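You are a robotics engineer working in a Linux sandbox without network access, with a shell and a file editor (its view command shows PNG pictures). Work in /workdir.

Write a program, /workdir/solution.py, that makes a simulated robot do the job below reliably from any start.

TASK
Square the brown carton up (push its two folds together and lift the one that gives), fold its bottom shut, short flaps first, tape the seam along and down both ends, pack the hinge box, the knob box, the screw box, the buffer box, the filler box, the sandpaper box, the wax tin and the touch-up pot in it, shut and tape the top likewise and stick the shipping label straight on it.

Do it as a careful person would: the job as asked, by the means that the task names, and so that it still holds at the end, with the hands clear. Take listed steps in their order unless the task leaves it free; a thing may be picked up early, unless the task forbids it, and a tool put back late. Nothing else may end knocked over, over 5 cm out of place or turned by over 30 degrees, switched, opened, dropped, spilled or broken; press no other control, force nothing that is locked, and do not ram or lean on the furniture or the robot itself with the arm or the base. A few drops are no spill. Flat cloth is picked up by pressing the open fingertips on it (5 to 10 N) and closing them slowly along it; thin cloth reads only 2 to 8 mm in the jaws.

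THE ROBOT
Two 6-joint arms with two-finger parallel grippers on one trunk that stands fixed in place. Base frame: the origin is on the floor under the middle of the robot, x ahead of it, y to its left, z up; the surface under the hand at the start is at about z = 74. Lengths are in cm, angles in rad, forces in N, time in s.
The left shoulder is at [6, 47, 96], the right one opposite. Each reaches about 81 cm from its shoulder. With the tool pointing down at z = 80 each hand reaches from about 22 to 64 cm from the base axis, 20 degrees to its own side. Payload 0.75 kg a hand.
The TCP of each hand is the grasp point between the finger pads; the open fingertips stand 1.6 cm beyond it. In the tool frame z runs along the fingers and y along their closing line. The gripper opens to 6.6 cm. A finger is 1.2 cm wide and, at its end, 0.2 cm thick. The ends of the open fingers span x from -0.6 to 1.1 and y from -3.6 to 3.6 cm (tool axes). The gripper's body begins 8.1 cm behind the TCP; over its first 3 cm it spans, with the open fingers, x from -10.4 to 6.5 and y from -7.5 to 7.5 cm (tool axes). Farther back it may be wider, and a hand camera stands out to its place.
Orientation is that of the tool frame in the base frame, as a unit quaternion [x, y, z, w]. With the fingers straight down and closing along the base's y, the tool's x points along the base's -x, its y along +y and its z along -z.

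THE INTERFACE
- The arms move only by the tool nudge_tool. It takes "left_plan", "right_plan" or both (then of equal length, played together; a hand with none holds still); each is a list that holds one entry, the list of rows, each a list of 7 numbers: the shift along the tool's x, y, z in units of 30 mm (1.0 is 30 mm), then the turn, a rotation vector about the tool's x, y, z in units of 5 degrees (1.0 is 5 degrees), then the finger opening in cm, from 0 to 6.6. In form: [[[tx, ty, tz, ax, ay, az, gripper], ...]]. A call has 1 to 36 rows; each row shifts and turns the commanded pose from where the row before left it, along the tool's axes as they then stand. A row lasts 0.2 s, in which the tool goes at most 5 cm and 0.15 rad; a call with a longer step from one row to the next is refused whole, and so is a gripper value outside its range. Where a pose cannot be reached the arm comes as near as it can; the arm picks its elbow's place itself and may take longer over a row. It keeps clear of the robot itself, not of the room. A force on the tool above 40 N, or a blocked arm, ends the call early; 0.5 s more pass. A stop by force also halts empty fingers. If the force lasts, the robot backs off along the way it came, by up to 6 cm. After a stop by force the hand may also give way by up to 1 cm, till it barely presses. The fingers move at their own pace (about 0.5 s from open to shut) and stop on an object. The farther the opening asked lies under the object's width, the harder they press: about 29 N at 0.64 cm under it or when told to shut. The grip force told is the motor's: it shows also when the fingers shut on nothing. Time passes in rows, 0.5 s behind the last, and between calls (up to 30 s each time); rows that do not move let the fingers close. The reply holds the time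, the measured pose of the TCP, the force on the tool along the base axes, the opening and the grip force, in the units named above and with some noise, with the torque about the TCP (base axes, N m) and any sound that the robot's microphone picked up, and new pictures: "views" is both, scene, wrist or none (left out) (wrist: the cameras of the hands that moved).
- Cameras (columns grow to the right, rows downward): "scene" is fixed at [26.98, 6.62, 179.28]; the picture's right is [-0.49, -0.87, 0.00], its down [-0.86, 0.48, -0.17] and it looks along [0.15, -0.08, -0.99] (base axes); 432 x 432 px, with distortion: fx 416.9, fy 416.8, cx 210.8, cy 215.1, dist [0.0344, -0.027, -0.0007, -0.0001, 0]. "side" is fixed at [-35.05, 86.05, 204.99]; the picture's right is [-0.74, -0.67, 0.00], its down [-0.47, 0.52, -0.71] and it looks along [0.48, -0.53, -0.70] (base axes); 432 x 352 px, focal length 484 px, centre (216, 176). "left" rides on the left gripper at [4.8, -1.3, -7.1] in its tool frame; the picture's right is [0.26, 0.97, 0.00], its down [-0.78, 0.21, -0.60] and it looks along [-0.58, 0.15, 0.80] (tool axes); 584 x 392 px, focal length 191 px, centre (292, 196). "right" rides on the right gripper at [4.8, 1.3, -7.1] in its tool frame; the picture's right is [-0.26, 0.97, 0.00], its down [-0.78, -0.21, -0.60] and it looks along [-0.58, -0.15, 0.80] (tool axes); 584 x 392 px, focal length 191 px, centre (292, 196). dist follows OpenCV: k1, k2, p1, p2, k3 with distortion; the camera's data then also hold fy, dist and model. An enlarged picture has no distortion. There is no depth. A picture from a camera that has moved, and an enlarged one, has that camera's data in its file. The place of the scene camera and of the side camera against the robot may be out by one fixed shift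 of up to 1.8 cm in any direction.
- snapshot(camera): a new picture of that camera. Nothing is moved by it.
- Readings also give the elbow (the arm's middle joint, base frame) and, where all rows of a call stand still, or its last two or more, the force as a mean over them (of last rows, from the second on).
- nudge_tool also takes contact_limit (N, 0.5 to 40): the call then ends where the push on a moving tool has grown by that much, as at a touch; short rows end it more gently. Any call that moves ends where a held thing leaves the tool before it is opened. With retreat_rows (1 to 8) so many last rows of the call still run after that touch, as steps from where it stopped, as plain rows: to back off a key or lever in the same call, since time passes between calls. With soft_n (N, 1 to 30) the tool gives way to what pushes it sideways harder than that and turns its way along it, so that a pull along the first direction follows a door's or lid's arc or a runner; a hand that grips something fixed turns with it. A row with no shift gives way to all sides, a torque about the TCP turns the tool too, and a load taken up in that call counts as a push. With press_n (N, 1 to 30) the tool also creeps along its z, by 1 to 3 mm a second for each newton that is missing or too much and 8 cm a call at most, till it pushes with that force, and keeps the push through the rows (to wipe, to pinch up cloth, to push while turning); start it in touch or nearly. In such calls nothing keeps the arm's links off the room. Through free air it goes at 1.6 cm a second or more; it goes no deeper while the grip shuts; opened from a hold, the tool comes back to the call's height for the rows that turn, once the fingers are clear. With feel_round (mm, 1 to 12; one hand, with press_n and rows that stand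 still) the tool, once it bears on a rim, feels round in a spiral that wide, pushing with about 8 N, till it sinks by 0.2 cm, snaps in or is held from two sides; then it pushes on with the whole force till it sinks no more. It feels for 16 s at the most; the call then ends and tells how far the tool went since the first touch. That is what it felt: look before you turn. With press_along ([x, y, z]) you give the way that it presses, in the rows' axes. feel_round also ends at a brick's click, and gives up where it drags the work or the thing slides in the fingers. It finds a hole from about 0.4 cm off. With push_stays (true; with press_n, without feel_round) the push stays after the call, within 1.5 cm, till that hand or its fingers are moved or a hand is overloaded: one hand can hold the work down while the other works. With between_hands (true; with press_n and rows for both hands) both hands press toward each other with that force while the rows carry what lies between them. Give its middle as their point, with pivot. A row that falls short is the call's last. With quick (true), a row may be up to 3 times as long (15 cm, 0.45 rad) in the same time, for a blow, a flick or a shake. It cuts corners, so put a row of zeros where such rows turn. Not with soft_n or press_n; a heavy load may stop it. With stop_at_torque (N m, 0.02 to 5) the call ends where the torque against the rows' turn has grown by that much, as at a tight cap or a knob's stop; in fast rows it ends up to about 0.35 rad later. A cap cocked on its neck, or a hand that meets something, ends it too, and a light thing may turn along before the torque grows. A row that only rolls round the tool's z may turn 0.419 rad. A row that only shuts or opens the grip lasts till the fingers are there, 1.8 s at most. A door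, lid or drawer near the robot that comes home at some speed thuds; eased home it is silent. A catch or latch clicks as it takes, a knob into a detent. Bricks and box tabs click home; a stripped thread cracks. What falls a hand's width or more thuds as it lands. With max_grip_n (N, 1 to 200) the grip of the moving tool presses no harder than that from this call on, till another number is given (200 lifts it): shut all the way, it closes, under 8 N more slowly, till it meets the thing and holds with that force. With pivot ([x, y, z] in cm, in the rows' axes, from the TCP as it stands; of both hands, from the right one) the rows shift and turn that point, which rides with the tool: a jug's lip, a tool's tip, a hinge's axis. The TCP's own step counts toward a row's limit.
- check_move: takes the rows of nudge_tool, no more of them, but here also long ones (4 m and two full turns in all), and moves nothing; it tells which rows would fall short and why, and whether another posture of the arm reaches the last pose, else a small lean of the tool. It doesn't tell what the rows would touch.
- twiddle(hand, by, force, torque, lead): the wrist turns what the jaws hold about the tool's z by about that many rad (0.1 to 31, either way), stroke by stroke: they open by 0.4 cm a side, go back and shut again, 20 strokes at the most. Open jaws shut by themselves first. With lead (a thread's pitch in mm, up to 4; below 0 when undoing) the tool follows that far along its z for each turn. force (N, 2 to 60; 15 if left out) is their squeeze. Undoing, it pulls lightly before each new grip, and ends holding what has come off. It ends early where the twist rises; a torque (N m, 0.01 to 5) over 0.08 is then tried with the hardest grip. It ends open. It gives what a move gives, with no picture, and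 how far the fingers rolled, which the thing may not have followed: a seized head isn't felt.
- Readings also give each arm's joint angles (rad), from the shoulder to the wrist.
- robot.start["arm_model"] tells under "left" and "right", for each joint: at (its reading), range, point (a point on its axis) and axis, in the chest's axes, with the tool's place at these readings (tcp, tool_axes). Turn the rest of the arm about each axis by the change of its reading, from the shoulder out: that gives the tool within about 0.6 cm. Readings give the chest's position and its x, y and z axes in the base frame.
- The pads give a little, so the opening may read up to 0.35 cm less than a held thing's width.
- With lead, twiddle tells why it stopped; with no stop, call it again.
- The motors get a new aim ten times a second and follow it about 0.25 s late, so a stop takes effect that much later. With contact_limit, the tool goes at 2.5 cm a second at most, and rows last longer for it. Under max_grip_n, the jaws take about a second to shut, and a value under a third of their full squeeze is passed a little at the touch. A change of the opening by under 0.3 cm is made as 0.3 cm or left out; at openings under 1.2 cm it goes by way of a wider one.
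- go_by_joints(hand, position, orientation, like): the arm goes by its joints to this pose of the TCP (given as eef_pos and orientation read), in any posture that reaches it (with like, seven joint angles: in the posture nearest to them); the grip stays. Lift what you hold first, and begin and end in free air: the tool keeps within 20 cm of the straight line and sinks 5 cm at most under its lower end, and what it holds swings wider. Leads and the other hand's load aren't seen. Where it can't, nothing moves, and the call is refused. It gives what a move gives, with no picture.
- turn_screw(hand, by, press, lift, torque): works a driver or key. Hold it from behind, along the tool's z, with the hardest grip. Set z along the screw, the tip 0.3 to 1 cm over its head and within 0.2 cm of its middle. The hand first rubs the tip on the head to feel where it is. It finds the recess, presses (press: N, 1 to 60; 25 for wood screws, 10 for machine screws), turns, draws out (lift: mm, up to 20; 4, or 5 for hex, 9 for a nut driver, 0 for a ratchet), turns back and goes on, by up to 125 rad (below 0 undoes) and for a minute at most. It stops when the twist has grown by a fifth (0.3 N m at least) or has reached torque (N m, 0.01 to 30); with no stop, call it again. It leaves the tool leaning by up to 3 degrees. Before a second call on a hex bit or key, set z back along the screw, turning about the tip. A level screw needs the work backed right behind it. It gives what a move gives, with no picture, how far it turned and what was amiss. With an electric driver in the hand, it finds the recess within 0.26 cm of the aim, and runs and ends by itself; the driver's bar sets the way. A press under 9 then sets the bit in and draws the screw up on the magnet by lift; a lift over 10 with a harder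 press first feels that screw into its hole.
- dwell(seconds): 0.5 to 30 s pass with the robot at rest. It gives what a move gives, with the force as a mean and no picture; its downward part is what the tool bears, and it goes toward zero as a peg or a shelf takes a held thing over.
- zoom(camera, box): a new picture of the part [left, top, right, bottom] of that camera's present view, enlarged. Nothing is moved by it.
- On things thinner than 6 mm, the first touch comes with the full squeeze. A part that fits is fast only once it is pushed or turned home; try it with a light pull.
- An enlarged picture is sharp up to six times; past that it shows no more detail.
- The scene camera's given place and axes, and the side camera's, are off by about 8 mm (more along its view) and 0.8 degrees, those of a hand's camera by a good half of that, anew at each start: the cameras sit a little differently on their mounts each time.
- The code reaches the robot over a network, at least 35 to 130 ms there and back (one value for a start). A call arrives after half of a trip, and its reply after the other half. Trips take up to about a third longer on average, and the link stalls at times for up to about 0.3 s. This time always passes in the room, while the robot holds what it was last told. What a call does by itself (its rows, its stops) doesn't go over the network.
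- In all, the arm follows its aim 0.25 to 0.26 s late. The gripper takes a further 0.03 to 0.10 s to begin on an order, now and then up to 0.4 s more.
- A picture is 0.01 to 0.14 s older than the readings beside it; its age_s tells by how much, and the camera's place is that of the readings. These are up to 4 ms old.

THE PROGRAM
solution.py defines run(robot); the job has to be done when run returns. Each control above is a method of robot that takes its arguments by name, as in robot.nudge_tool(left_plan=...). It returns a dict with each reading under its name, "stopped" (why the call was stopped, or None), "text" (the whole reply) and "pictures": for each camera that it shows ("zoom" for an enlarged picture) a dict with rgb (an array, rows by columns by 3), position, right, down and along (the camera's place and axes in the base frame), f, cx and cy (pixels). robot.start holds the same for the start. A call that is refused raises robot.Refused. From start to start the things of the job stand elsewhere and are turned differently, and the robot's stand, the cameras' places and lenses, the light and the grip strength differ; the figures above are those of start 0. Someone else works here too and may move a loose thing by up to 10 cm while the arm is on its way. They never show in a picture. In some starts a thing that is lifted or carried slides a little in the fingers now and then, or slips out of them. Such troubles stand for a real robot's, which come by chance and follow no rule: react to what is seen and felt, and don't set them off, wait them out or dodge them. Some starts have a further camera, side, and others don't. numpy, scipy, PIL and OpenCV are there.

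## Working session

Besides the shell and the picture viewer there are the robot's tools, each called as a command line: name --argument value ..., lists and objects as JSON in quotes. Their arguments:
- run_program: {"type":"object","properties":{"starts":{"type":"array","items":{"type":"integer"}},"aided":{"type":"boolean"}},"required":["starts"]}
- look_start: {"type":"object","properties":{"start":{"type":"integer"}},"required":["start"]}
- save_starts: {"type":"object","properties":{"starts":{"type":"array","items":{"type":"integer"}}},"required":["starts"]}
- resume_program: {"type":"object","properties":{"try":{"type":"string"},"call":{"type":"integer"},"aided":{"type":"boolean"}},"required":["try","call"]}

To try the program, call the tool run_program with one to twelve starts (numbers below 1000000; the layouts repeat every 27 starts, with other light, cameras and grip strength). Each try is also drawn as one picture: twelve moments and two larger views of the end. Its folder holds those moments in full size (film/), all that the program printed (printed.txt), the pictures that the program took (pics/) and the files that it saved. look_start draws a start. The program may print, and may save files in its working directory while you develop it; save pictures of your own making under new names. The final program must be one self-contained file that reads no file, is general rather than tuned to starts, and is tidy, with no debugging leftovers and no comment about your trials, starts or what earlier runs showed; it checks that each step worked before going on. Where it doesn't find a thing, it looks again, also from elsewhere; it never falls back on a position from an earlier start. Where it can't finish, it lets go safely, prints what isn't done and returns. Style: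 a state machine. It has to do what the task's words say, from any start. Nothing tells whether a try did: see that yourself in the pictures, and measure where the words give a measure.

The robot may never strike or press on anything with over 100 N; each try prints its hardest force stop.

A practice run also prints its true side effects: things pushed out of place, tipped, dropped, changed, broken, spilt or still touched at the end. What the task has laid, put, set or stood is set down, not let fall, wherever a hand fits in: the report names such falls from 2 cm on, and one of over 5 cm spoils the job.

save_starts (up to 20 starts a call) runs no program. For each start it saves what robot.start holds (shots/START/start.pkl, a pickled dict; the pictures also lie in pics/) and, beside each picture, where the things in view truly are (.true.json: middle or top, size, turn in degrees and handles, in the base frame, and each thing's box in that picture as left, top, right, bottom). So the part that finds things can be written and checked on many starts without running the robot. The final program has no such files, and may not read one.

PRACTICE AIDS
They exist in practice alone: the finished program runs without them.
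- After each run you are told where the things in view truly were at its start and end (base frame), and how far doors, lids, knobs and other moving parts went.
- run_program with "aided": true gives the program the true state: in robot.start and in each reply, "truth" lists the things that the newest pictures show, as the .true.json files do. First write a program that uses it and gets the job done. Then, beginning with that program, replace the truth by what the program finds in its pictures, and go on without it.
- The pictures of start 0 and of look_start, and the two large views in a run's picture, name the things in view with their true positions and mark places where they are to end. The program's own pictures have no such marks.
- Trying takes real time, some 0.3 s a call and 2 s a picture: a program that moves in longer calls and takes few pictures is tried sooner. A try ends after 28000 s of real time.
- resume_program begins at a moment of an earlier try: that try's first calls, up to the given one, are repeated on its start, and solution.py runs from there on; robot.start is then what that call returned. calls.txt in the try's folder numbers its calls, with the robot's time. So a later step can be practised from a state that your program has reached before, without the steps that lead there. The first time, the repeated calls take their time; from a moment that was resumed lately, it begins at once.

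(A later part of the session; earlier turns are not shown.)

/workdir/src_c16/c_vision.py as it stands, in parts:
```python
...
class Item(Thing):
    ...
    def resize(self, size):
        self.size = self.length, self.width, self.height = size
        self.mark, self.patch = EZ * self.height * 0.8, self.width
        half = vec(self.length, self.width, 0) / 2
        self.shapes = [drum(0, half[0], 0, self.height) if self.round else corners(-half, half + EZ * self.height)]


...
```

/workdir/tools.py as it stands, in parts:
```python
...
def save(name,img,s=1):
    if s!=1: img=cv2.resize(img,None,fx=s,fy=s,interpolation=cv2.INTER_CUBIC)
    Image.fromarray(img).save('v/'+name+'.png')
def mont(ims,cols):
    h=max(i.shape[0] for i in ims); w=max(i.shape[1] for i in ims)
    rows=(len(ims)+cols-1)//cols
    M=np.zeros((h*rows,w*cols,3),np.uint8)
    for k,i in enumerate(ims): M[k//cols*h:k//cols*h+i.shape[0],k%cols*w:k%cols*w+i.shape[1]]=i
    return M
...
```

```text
truly, at the start (base frame, cm): brown carton middle [42.6, 4.7, 74.2], turned -88.0 degrees; hinge box middle [26.6, 24.3, 75.8], turned -88.0 degrees; brown carton inside top [38.2, 4.5, 82.8], turned -88.0 degrees; knob box middle [33.9, 36.0, 76.0], turned 8.0 degrees; screw box middle [62.1, 8.3, 75.4], turned -28.0 degrees; buffer box middle [55.3, 30.8, 75.1], turned 7.0 degrees; filler box middle [62.3, 19.4, 75.1], turned 105.0 degrees; sandpaper box middle [44.9, 36.6, 75.2], turned 89.0 degrees; wax tin middle [36.8, 26.5, 75.3], turned -178.0 degrees; touch-up pot middle [48.7, 23.0, 76.0], turned -41.0 degrees; shipping label middle [63.1, -15.3, 81.5], turned -116.0 degrees; brown carton back bottom flap middle [33.9, -12.6, 75.2], turned to 0.0 degrees (shut 90.0, open 0.0); brown carton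 back wall middle [43.2, -12.3, 75.2], turned to 178.0 degrees (shut 90.0, open 0.0); brown carton right bottom flap middle [34.4, -16.1, 74.5], turned to -0.0 degrees (shut 90.0, open 0.0); brown carton front bottom flap middle [33.3, 4.3, 74.2], turned to 0.0 degrees (shut 90.0, open 0.0); brown carton left bottom flap middle [33.5, 7.9, 74.9], turned to 0.0 degrees (shut 90.0, open 0.0)
truly, at the end (base frame, cm): brown carton middle [40.4, -3.8, 74.2], turned -84.0 degrees; hinge box middle [54.1, 40.5, 75.8], turned 173.0 degrees; brown carton inside top [36.0, -4.3, 82.8], turned -84.0 degrees; knob box middle [33.9, 36.0, 76.0], turned 8.0 degrees; screw box middle [62.1, 8.3, 75.4], turned -28.0 degrees; buffer box middle [55.3, 30.8, 75.1], turned 7.0 degrees; filler box middle [62.3, 19.4, 75.1], turned 105.0 degrees; sandpaper box middle [44.9, 36.6, 75.2], turned 89.0 degrees; wax tin middle [36.8, 26.5, 75.3], turned -178.0 degrees; touch-up pot middle [48.7, 23.0, 76.0], turned -41.0 degrees; shipping label middle [63.1, -15.3, 81.5], turned -116.0 degrees; brown carton back bottom flap middle [32.8, -20.3, 81.4], turned to 0.2 degrees (shut 90.0, open 0.0); end rail middle [39.0, 52.5, 84.3], turned -90.0 degrees; brown carton right bottom flap middle [33.7, -24.5, 77.6], turned to -0.1 degrees (shut 90.0, open 0.0); brown carton back wall middle [42.2, -19.2, 81.4], turned to 156.2 degrees (shut 90.0, open 0.0); middle rail middle [45.5, 52.5, 84.3], turned -90.0 degrees
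truly, parts that move: brown carton back bottom flap turns from 90 (shut) to 0 (open) degrees: 0 at the start, 0 to 0.2 on the way, 0.2 at the end; brown carton back wall turns from 90 (shut) to 0 (open) degrees: 178 at the start, 89.8 to 178 on the way, 156.2 at the end; brown carton right bottom flap turns from 90 (shut) to 0 (open) degrees: -0 at the start, -0.1 to -0 on the way, -0.1 at the end; brown carton front bottom flap turns from 90 (shut) to 0 (open) degrees: 0 at the start, 0 to 1 on the way, 0.3 at the end; brown carton left bottom flap turns from 90 (shut) to 0 (open) degrees: 0 at the start, 0 to 0.2 on the way, 0.2 at the end; brown carton right wall turns from 90 (shut) to 0 (open) degrees: 2 at the start, 2 to 90.2 on the way, 23.8 at the end; brown carton left top flap turns from 90 (shut) to 0 (open) degrees: 0 at the start, -0.2 to 0.2 on the way, 0 at the end; brown carton right top flap turns from 90 (shut) to 0 (open) degrees: -0 at the start, -0 to 1.7 on the way, 0.6 at the end

start 75: the program ran to its end; ended at 310 s after 156 calls; force stops 4, the hardest at 58 N; side effects: none; picture: runs/090_start75/film.png
truly, at the start (base frame, cm): brown carton middle [41.0, -8.5, 74.2], turned -90.0 degrees; hinge box middle [32.5, 10.2, 75.8], turned -20.0 degrees; brown carton inside top [36.5, -8.5, 82.8], turned -90.0 degrees; knob box middle [32.7, 18.0, 76.0], turned -180.0 degrees; screw box middle [64.3, 13.1, 75.4], turned 2.0 degrees; buffer box middle [38.2, 25.1, 75.1], turned 165.0 degrees; filler box middle [59.7, 3.6, 75.1], turned 169.0 degrees; sandpaper box middle [51.8, 21.1, 75.2], turned -95.0 degrees; wax tin middle [63.8, -9.7, 75.3], turned 73.0 degrees; touch-up pot middle [64.2, 27.2, 76.0],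 turned 144.0 degrees; shipping label middle [65.5, -33.0, 81.5], turned -90.0 degrees; brown carton back wall middle [41.0, -25.5, 75.2], turned to 178.0 degrees (shut 90.0, open 0.0); brown carton back bottom flap middle [31.6, -25.5, 75.2], turned to 0.0 degrees (shut 90.0, open 0.0); brown carton right wall middle [41.0, -29.0, 74.5], turned to 2.0 degrees (shut 90.0, open 0.0); brown carton front bottom flap middle [31.6, -8.5, 74.2], turned to 0.0 degrees (shut 90.0, open 0.0); brown carton right bottom flap middle [32.0, -29.0, 74.5], turned to -0.0 degrees (shut 90.0, open 0.0)
truly, at the end (base frame, cm): brown carton middle [42.3, -5.8, 74.2], turned -81.0 degrees; hinge box middle [58.9, 20.8, 75.8], turned -26.0 degrees; brown carton inside top [37.9, -6.5, 82.8], turned -81.0 degrees; knob box middle [61.8, 43.4, 76.0], turned 88.0 degrees; screw box middle [64.3, 13.1, 75.4], turned 2.0 degrees; buffer box middle [38.2, 25.1, 75.1], turned 165.0 degrees; filler box middle [59.7, 3.6, 75.1], turned 169.0 degrees; sandpaper box middle [51.8, 21.1, 75.2], turned -95.0 degrees; wax tin middle [63.8, -9.7, 75.3], turned 73.0 degrees; touch-up pot middle [64.2, 27.2, 76.0], turned 144.0 degrees; shipping label middle [65.5, -33.0, 81.5], turned -90.0 degrees; end rail middle [39.0, 37.5, 84.3], turned -90.0 degrees; brown carton back bottom flap middle [35.4, -22.4, 81.9], turned to 0.2 degrees (shut 90.0, open 0.0); middle rail middle [45.5, 37.5, 84.3], turned -90.0 degrees; pin hinge middle [30.5, 34.7, 76.0], turned -90.0 degrees; brown carton right bottom flap middle [36.5, -26.7, 77.9], turned to -0.1 degrees (shut 90.0, open 0.0)
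truly, parts that move: brown carton back wall turns from 90 (shut) to 0 (open) degrees: 178 at the start, 85.5 to 178 on the way, 154.4 at the end; brown carton back bottom flap turns from 90 (shut) to 0 (open) degrees: 0 at the start, 0 to 0.2 on the way, 0.2 at the end; brown carton right wall turns from 90 (shut) to 0 (open) degrees: 2 at the start, 2 to 94.5 on the way, 25.6 at the end; brown carton front bottom flap turns from 90 (shut) to 0 (open) degrees: 0 at the start, 0 to 0.5 on the way, 0.4 at the end; brown carton right bottom flap turns from 90 (shut) to 0 (open) degrees: -0 at the start, -0.1 to -0 on the way, -0.1 at the end; brown carton left bottom flap turns from 90 (shut) to 0 (open) degrees: 0 at the start, 0 to 0.1 on the way, 0.1 at the end; brown carton back top flap turns from 90 (shut) to 0 (open) degrees: 0 at the start, 0 to 0.4 on the way, 0.4 at the end; brown carton right top flap turns from 90 (shut) to 0 (open) degrees: -0 at the start, -0.2 to -0 on the way, -0.2 at the end
```

```bash
cd /workdir; for s in 60 78 71; do echo == $s; awk '/STATE open_up/{f=1} f' runs/090_start$s/log.txt | grep -E "STATE|gives|bend|square|BEARS|SQUEEZE|CARTON|TROUBLE|PLAN" | grep -v NOTE | cut -c1-210 | head -36; done; tail -5 runs/090_start62/log.txt | cut -c1-300
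```

```text
== 60
STATE open_up 30 t 70
  PLAN plan_squaring 4.46 slide [0. 0.] shift 12 x 0 stop (27, 40, 0) lead (27, 0) 1.7s
40 88 gives:1943 l [45.5 15.1 74.5] e[0.4 -0.1 0.4] F[7 -4 -4] g0.0 r [43.6 -28.8 75.1] e[0.1 0.1 0.3] F[5 2 -4] g0.0
41 89 gives:1943 l [45.1 14.8 74.5] e[0.1 -0.1 0.3] F[-4 2 2] g0.0 r [43.4 -28.3 75.1] e[-0.1 0.1 0.3] F[-2 -2 -1] g0.0
42 90 gives:1943 l [45.1 14.5 74. ] e[0.1 0. 0. ] F[-7 4 3] g0.0 r [43.6 -28. 74.9] e[0.1 0.2 0.2] F[-6 -2 2] g0.0
43 90 gives:1943 l [45.2 14.2 74.1] e[0.2 -0. 0.1] F[-7 4 1] g0.0 r [43.5 -27.8 74.7] e[-0. 0.1 0.1] F[-5 -2 4] g0.0
44 91 gives:1943 l [45.1 14. 74. ] e[0.1 0. -0. ] F[-7 4 1] g0.0 r [43.5 -27.4 74.8] e[-0. 0.1 0.1] F[-4 -2 2] g0.0
45 92 gives:1949 l [45.3 13.7 74.1] e[0.3 0.5 -0. ] F[-6 11 4] g0.0 r [43.7 -27.2 74.8] e[0.1 -0.4 -0. ] F[-6 -8 4] g0.0
  SQUEEZE 9 0.85
46 93 gives:1949 l [45.5 13.8 74.1] e[0.5 1.1 -0.1] F[-8 16 6] g0.0 r [43.9 -27.1 74.7] e[0.3 -0.9 -0. ] F[-7 -13 5] g0.0
  SQUEEZE 14 1.96
47 94 gives:1949 l [45.7 13.7 74.1] e[0.8 1.4 -0.1] F[-10 20 8] g0.0 r [44.1 -27.1 74.7] e[0.5 -1.2 -0. ] F[-8 -16 7] g0.0
  SQUEEZE 18 2.62
48 95 gives:1949 l [45.8 13.7 74. ] e[0.8 1.6 -0.1] F[-10 21 9] g0.0 r [44.2 -27.1 74.8] e[0.6 -1.4 0. ] F[-9 -18 7] g0.0
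  SQUEEZE 20 3.03
49 98 gives:1953 l [45.7 13.7 74.1] e[0.7 0.7 0.1] F[7 1 -4] g0.0 r [44. -24.8 82.8] e[0.3 -0.7 0.2] F[-2 -7 -4] g0.0
50 102 bend:1978 l [45. 2.5 74.5] e[0.5 0.7 -0.4] F[-6 10 2] g0.0 r [44.1 -21.6 91.3] e[0.3 -0.1 1. ] F[7 0 5] g0.0
  BEARS True 1.04 [6.9 0.4 4.6]
51 106 bend:1984 r [42.9 -38.9 82.5] e[-0.2 0.3 -0.1] F[2 1 2] g0.0
52 107 bend:1985 l [44.8 4.8 84.2] e[0.1 0. 0.2] F[6 -5 -2] g0.0 r [42.8 -43.3 90.4] e[-0.2 -0. -0.2] F[-1 0 -5] g0.0
STATE assess 52 t 107
  CARTON assess lying 4 m0.93 [43.3 -25.3 -2.4] err [0.3 0.3 -0.2] yaw -0 tilt 0 wall [26.1]/28 flaps [-0.0, 0.0, 0.0, 0.0] / [0. 0. 0. 0.] 0.2s
STATE square 60 t 117
  PLAN plan_squaring 1.82 slide [0. 0.] shift 0 x 0 stop (27, 40, 0) lead (45, 0) 1.3s
68 130 square:1968 l [45. 3.5 74.3] e[0.5 0. 0.3] F[6 -5 -5] g0.0 r [42.8 -34.8 81.5] e[-0.1 0. 0. ] F[1 0 3] g6.6
69 132 square:1969 l [44.6 1.6 73.8] e[0.2 0.2 -0.1] F[-7 8 3] g0.0 r [42.8 -31.4 80.7] e[-0.2 0.1 -0.1] F[-3 -1 2] g6.6
70 136 bend:1978 l [45.9 4.2 73.8] e[1.4 2.2 -1. ] F[8 11 -5] g0.0 r [46.3 -22.6 88.9] e[2.6 -3.7 1. ] F[-7 -32 14] g6.6
  BEARS True 1.04 [-7.1 -31.5 14.5]
  BEARS True 1.04 [-7.1 -31.5 14.5]
71 138 bend:1987 l [44.3 7.3 73.8] e[0. 0. 0.] F[-6 9 7] g0.0 stopped in row 6 (left hand): the arm was blocked; the commanded pose is now the measured one
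TROUBLE square 71 stopped in row 6 (left hand): the arm was blocked; the commanded pose is now the measured one [1970, 1987]
STATE recover 72 t 138
STATE assess 77 t 154
  CARTON assess lying 4 m0.92 [44.6 -20.4 -0.9] err [0.4 0.4 -0.2] yaw 1 tilt 0 wall [24.6]/27 flaps [0.0, 0.1, 0.8, 0.0] / [0. 0. 0. 0.] 0.2s
STATE square 85 t 164
  PLAN plan_squaring 4.51 slide [0. 0.] shift 6 x 0 stop (27, 40, 0) lead (45, 0) 1.5s
== 78
STATE open_up 36 t 76
  PLAN plan_squaring 3.63 slide [0. 0.] shift 6 x -2.5 stop (27, 40, 0) lead (20, 0) 1.2s
46 88 gives:1943 l [34.8 11.1 74.4] e[0.3 -0.3 0.1] F[2 -3 -5] g0.0 r [35.6 -32.5 74.7] e[-0.3 0.3 -0.2] F[4 0 -6] g0.0
47 89 gives:1943 l [34.5 10.8 74.3] e[0.1 -0.1 0. ] F[-4 4 2] g0.0 r [35.6 -32.1 74.9] e[-0.2 0.3 -0. ] F[-1 -1 -2] g0.0
48 90 gives:1943 l [34.6 10.4 74.3] e[0.2 -0.2 -0. ] F[-4 4 2] g0.0 r [36. -31.7 75. ] e[0.2 0.3 0.1] F[-2 -1 -1] g0.0
49 91 gives:1943 l [34.6 10.2 74.3] e[0.2 -0.1 -0. ] F[-3 5 3] g0.0 r [36.1 -31.4 75. ] e[0.3 0.4 0.2] F[-4 -2 3] g0.0
50 92 gives:1943 l [34.8 10.1 74.3] e[0.3 0. 0. ] F[-5 6 3] g0.0 r [36.1 -31.3 74.9] e[0.3 0.2 0.2] F[-4 -4 3] g0.0
51 92 gives:1949 l [34.9 10. 74.3] e[0.4 0.6 -0. ] F[-8 21 12] g0.0 r [36.2 -31.3 74.8] e[0.4 -0.5 0.1] F[-6 -16 8] g0.0
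  SQUEEZE 18 1.18
52 93 gives:1949 l [35. 9.9 74.3] e[0.5 0.8 -0. ] F[-10 25 16] g0.0 r [36.2 -31.3 74.8] e[0.4 -0.7 0.1] F[-7 -18 10] g0.0
  SQUEEZE 21 1.55
53 97 gives:1953 l [35. 10.1 74.1] e[0.5 0.5 -0.1] F[2 6 4] g0.0 r [36. -29.1 82.5] e[0.3 -0.6 -0.2] F[0 -9 -2] g0.0
54 102 bend:1978 l [35.4 4.9 74.4] e[0.7 0.9 -0.6] F[-6 19 3] g0.0 r [36. -19.8 91.3] e[0.6 -0.2 0.9] F[-6 -14 18] g0.0
  BEARS True 0.88 [-6. -13.8 17.7]
55 105 bend:1984 r [36. -36.8 82.4] e[0. 0.4 -0.2] F[1 0 3] g0.0
56 106 bend:1985 l [34.6 7. 84. ] e[0. -0. -0.1] F[4 -5 -3] g0.0 r [36.2 -40.1 90.6] e[0.1 0.2 -0.5] F[1 0 -4] g0.0
STATE assess 56 t 106
  CARTON assess lying 4 m0.91 [37.7 -23.6 1.8] err [0.7 -0.1 -0.2] yaw -0 tilt 0 wall [25.4]/27 flaps [-0.0, 0.0, None, 0.0] / [0. 0. 0. 0.] 0.3s
STATE square 64 t 116
  PLAN plan_squaring 3.89 slide [0. 0.] shift 0 x 0 stop (27, 40, 0) lead (45, 0) 1.8s
73 131 square:1968 l [36.9 5.1 74.7] e[0.2 -0.3 0.4] F[4 -5 -5] g0.0 r [38.1 -33. 81.4] e[0.2 0.2 0.3] F[2 -1 2] g6.6
74 133 square:1969 l [37.1 3.3 74.4] e[0.3 0. 0.1] F[-5 5 2] g0.0 r [37.9 -29.6 80.8] e[0. 0.2 0.3] F[-1 0 2] g6.6
75 137 bend:1978 l [38.1 5.7 74. ] e[0. 0. 0.] F[-3 5 4] g0.0 r [40.6 -21.9 89.1] e[0. 0. 0.] F[4 -2 1] g6.6 stopped in row 20 (right hand): the force on the tool passed its limit at 40 N (the readings are from
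TROUBLE square 75 stopped in row 20 (right hand): the force on the tool passed its limit at 40 N (the readings are from after the stop); the commanded pose is now the measured one [1970, 1978]
STATE recover 76 t 137
STATE assess 81 t 153
  CARTON assess lying 4 m0.94 [39.8 -20.1 5.2] err [0.7 -0.2 -0.2] yaw 0 tilt 0 wall [24.1]/27 flaps [-0.0, 0.0, 0.3, 0.0] / [0. 0. 0. 0.] 0.2s
STATE square 89 t 162
  PLAN plan_squaring 4.31 slide [0. 0.] shift 6 x -2.5 stop (27, 40, 0) lead (45, 0) 1.5s
96 177 square:1968 l [35.1 8.1 74.4] e[0.4 -0.4 0.3] F[3 -5 -5] g0.0 r [37.9 -29.8 81.1] e[-0.3 -0. 0. ] F[2 0 3] g6.6
97 178 square:1969 l [35.1 6.4 74.2] e[0.1 -0.1 0. ] F[-4 4 3] g0.0 r [37.5 -26.5 80.5] e[-0.4 -0. -0. ] F[-5 -2 3] g6.6
98 182 bend:1978 l [35.8 6.1 74. ] e[0. 0. 0.] F[2 0 0] g0.0 r [38.1 -22.2 88.5] e[0. 0. 0.] F[1 -2 1] g6.6 stopped in row 15 (left hand): the force on the tool passed its limit at 40 N (the readings are from a
TROUBLE square 98 stopped in row 15 (left hand): the force on the tool passed its limit at 40 N (the readings are from after the stop); the commanded pose is now the measured one [1970, 1978]
STATE recover 99 t 182
STATE assess 104 t 197
  CARTON assess lying 4 m0.92 [40.1 -20.4 7.4] err [0.7 -0.1 -0.2] yaw 0 tilt 0 wall [24.9]/28 flaps [-0.1, 0.1, 0.3, 0.1] / [0. 0. 0. 0.] 0.2s
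== 71
STATE open_up 53 t 110
  PLAN plan_squaring 4.42 slide [0. 0.] shift 0 x 0 stop (27, 40, 0) lead (27, 0) 1.6s
63 128 gives:1943 l [34.7 -0.3 74.3] e[0.2 -0.3 0.3] F[3 -7 -5] g0.0 r [31.9 -43.8 75. ] e[0.2 0.1 0.1] F[4 -2 -6] g0.0
64 128 gives:1943 l [34.6 -0.3 73.9] e[0.1 0.1 -0.2] F[-4 6 3] g0.0 r [31.9 -43.4 74.9] e[0.1 0.2 0.1] F[3 -2 -3] g0.0
65 129 gives:1943 l [34.5 -0.6 74.1] e[0. 0. -0.1] F[-5 6 2] g0.0 r [32. -43.2 74.9] e[0.2 0.1 0.2] F[3 -2 1] g0.0
66 130 gives:1943 l [34.5 -1. 74.1] e[0. -0. -0.1] F[-5 6 1] g0.0 r [32. -42.8 74.9] e[0.1 0.1 0.2] F[2 -1 3] g0.0
67 131 gives:1943 l [34.6 -1.2 74. ] e[0.2 0.1 -0.1] F[-4 8 2] g0.0 r [31.9 -42.6 74.8] e[-0. 0.1 0.1] F[1 -2 3] g0.0
68 132 gives:1949 l [34.8 -1.2 73.9] e[0.4 0.8 -0.3] F[-7 20 8] g0.0 r [32.2 -42.6 74.6] e[0.2 -0.6 -0. ] F[2 -15 0] g0.0
  SQUEEZE 17 1.45
69 132 gives:1949 l [34.9 -1.2 73.9] e[0.6 0.9 -0.3] F[-8 23 10] g0.0 r [32.2 -42.6 74.7] e[0.2 -0.8 -0. ] F[0 -18 -1] g0.0
  SQUEEZE 20 1.83
70 136 gives:1953 l [35. -1. 74.2] e[0.6 0.7 0.2] F[5 5 -2] g0.0 r [32.3 -40.2 82.8] e[0.2 -0.5 0.2] F[-1 -8 -2] g0.0
71 141 bend:1978 l [35.1 -0.5 74.4] e[0.7 0.8 -0.6] F[7 5 -7] g0.0 r [33.4 -25. 91.4] e[0.4 -0.2 1. ] F[-8 -10 16] g0.0
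  BEARS True 1.04 [-8.3 -10.2 16.4]
72 144 bend:1984 r [31.7 -42.1 82.5] e[-0.2 0.3 -0.1] F[-1 0 2] g0.0
73 145 bend:1985 l [34.5 1.7 84.1] e[-0.2 -0.1 0.1] F[4 -5 -2] g0.0 r [31.4 -46.4 90.5] e[-0.2 0.1 -0.1] F[0 1 -5] g0.0
STATE assess 73 t 145
  CARTON assess lying 4 m0.86 [32.4 -26.9 -4.3] err [0.5 0.2 -0.2] yaw 1 tilt 0 wall [32.1]/33 flaps [-0.9, -1.1, 1.1, 0.8] / [0. 0. 0. 0.] 0.2s
STATE square 81 t 156
  PLAN plan_squaring 4.47 slide [0. 0.] shift 0 x 0 stop (27, 40, 0) lead (45, 0) 1.3s
89 169 square:1968 l [34.4 0.8 74.4] e[-0. -0.1 0.3] F[5 -5 -5] g0.0 r [31.8 -36.5 83.1] e[0.1 0.1 0.1] F[1 0 3] g6.5
90 171 square:1969 l [34.4 -1. 73.9] e[0.1 0.2 -0.2] F[-5 6 2] g0.0 r [32. -33.1 82.3] e[0.1 0.2 0.1] F[2 -2 2] g6.5
91 174 bend:1978 l [34.7 0.6 74. ] e[0. 0. 0.] F[-3 7 1] g0.0 r [34.1 -28.1 88.5] e[0. 0. 0.] F[3 1 0] g6.6 stopped in row 14 (right hand): the force on the tool passed its limit at 40 N (the readings are from 
TROUBLE square 91 stopped in row 14 (right hand): the force on the tool passed its limit at 40 N (the readings are from after the stop); the commanded pose is now the measured one [1970, 1978]
STATE recover 92 t 174
STATE assess 98 t 191
  CARTON assess lying 4 m0.92 [34.1 -24.5 -2.1] err [0.8 -0. -0.2] yaw -0 tilt 0 wall [23.9]/26 flaps [-0.9, -0.7, 0.8, 0.7] / [0. 0. 0. 0.] 0.2s
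STATE square 106 t 200
  PLAN plan_squaring 3.78 slide [0. 0.] shift 0 x 0 stop (27, 40, 0) lead (45, 0) 1.7s
  PLAN pick_options wax tin [52. 4.] 17 0.3s
  PLAN plan_setting_aside wax tin 5.97 ('left', 24, 0, 0) [52. 4.] -> [63. 19.5] 0.5s
  PLAN pick_options touch-up pot [38. 15.] 23 0.6s
  PLAN plan_setting_aside touch-up pot 7.11 ('left', 0, 0, 0) [38. 15.] -> [60. 43.5] 0.6s
TROUBLE square 114 stopped in row 4 (left hand): the held thing left the tool; the commanded pose is now the measured one [1965, 1824]
STATE recover 115 t 220
STATE assess 120 t 229
  SEARCH touch-up pot True [50.12 27.5 ] -> [50.19 27.38] [1.1 -1.1] 0
TROUBLE survey 49 the cameras do not show shipping label [1788]
STATE recover 50 t 155
STATE give_up 50 t 155
END done 51 t 155 ['squaring the carton', 'shutting the bottom', 'taping the bottom', 'turning the carton over', 'packing', 'shutting the top', 'taping the top', 'labelling']
```

```bash
cd /workdir; ls runs/090_start71/pics | grep scene; ls runs/090_start60/pics | grep scene; ls runs/090_start71/film; for s in 60 69 66 86 71 78 70 80 83 65 75; do echo "$s: $(grep -E '^[0-9]+ [0-9]+ bend:1978' runs/090_start$s/log.txt | tail -n +2 | sed -E 's/.* r (\[[^]]*\]) e(\[[^]]*\]).*g6.[0-9]( stopped in (row [0-9]+ \([a-z]+))?.*/\1 \2 \4;/' | tr '\n' ' ')"; done
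```

```text
000_scene.json
000_scene.png
019_scene.json
019_scene.png
115_scene.json
115_scene.png
141_scene.json
141_scene.png
182_scene.json
182_scene.png
191_scene.json
191_scene.png
000_scene.json
000_scene.png
091_scene.json
091_scene.png
120_scene.json
120_scene.png
151_scene.json
151_scene.png
180_scene.json
180_scene.png
187_scene.json
187_scene.png
00_0s.png
01_20s.png
02_44s.png
03_67s.png
04_86s.png
05_110s.png
06_132s.png
07_166s.png
08_196s.png
09_232s.png
10_287s.png
11_305s.png
60: [46.3 -22.6 88.9] [2.6 -3.7 1. ] ; [46.3 -22.2 89.4] [0. 0. 0.] row 18 (left; [48.2 -21.4 89.3] [2.1 -2.7 1.5] ; [48. -21.9 89.6] [0. 0. 0.] row 18 (left; 
69: [45.8 -23.4 88.9] [2.6 -3.9 1.1] ; [47.6 -21.1 89.2] [2.5 -3.8 1.4] ; [50.7 -21.5 89.1] [0. 0. 0.] row 20 (left; [50.7 -21.6 88.9] [0. 0. 0.] row 15 (left; 
66: [38.3 -20.6 89.3] [1.2 -1.2 0.9] ; [35.9 -11.7 89.3] [0. 0. 0.] row 20 (left; [41.2 -19.8 88.1] [0.8 -0.8 0.3] ; [41.9 -18.9 88.4] [1.2 -1. 0.6] ; [43.4 -18.7 89.8] [0. 0. 0.] row 27 (left; 
86: [35.7 -22.1 89. ] [0. 0. 0.] row 18 (right; [33.8 -21.7 88.6] [0. 0. 0.] row 18 (right; [34. -21.4 88.8] [0. 0. 0.] row 19 (left; [35.8 -20.6 88.8] [0. 0. 0.] row 17 (left; 
71: [34.1 -28.1 88.5] [0. 0. 0.] row 14 (right; [34.7 -26.3 88. ] [0. 0. 0.] row 14 (left; 
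78: [40.6 -21.9 89.1] [0. 0. 0.] row 20 (right; [38.1 -22.2 88.5] [0. 0. 0.] row 15 (left; [39.2 -21.6 88.8] [0. 0. 0.] row 16 (left; 
70: [40.6 -21.9 89. ] [0. 0. 0.] row 18 (right; [38.3 -21.5 88.6] [0. 0. 0.] row 15 (left; [39.2 -22. 88.6] [0. 0. 0.] row 15 (left; [40.3 -18.3 89.7] [1.6 -1.3 1.3] ; 
80: [39.2 -23.5 88.8] [0. 0. 0.] row 16 (right; [38.4 -23. 89. ] [0. 0. 0.] row 16 (left; [40.7 -21.6 90.7] [0. 0. 0.] row 21 (left; [46.8 -17.7 88.9] [1.3 -1.5 0.8] ; 193 376 bend:1978 l [40. 9.4 75.1] e[-0.1 0.4 -0.1] F[-7 12 6] g0.0 r [49. -13.9 90.1] e[0.5 -1.2 -0.1] F[10 -2 -1] g0.0 [45.4 -17.2 88.8] [1.7 -1.7 1. ] ; 
83: [40.1 -23.7 88.7] [0. 0. 0.] row 18 (right; [41.1 -21.7 88.9] [0. 0. 0.] row 16 (left; [42.4 -21.4 88.6] [0. 0. 0.] row 15 (left; [42.9 -20.8 89.1] [0. 0. 0.] row 18 (left; 
65: [38. -22.9 89.3] [0. 0. 0.] row 17 (left; [38.6 -21.7 89. ] [0. 0. 0.] row 18 (right; [39.9 -21.4 89.4] [0. 0. 0.] row 17 (left; [39.3 -21.1 89.3] [0. 0. 0.] row 20 (right; 
75: [39.7 -23.4 89. ] [0. 0. 0.] row 16 (left; [41.5 -22.1 89. ] [0. 0. 0.] row 19 (right; [42.2 -21.7 89.1] [0. 0. 0.] row 17 (left; [45. -21.6 89.5] [0. 0. 0.] row 20 (right; 
```

```bash
cd /workdir; python3 - <<'EOF'
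from tools import *
a=np.array(Image.open('runs/090_start60/pics/091_scene.png').convert('RGB'))
b=np.array(Image.open('runs/090_start71/pics/115_scene.png').convert('RGB'))
save('a',mont([cv2.resize(x[90:350,90:350],None,fx=2.6,fy=2.6,interpolation=cv2.INTER_CUBIC) for x in (a,b)],2))
EOF
ls runs/090_start60/film runs/090_start60/pics | tr '\n' ' ' | cut -c1-300; grep -E "^(7[01]|69) " runs/090_start60/calls.txt | cut -c1-200
```

```text
runs/090_start60/film: 00_0s.png 01_20s.png 02_50s.png 03_69s.png 04_98s.png 05_120s.png 06_146s.png 07_175s.png 08_213s.png 09_242s.png 10_299s.png 11_315s.png  runs/090_start60/pics: 000_left.json 000_left.png 000_right.json 000_right.png 000_scene.json 000_scene.png 000_side.json 000_side.png 001
69 131.9 s nudge_tool
70 136.1 s nudge_tool
71 137.7 s nudge_tool
```

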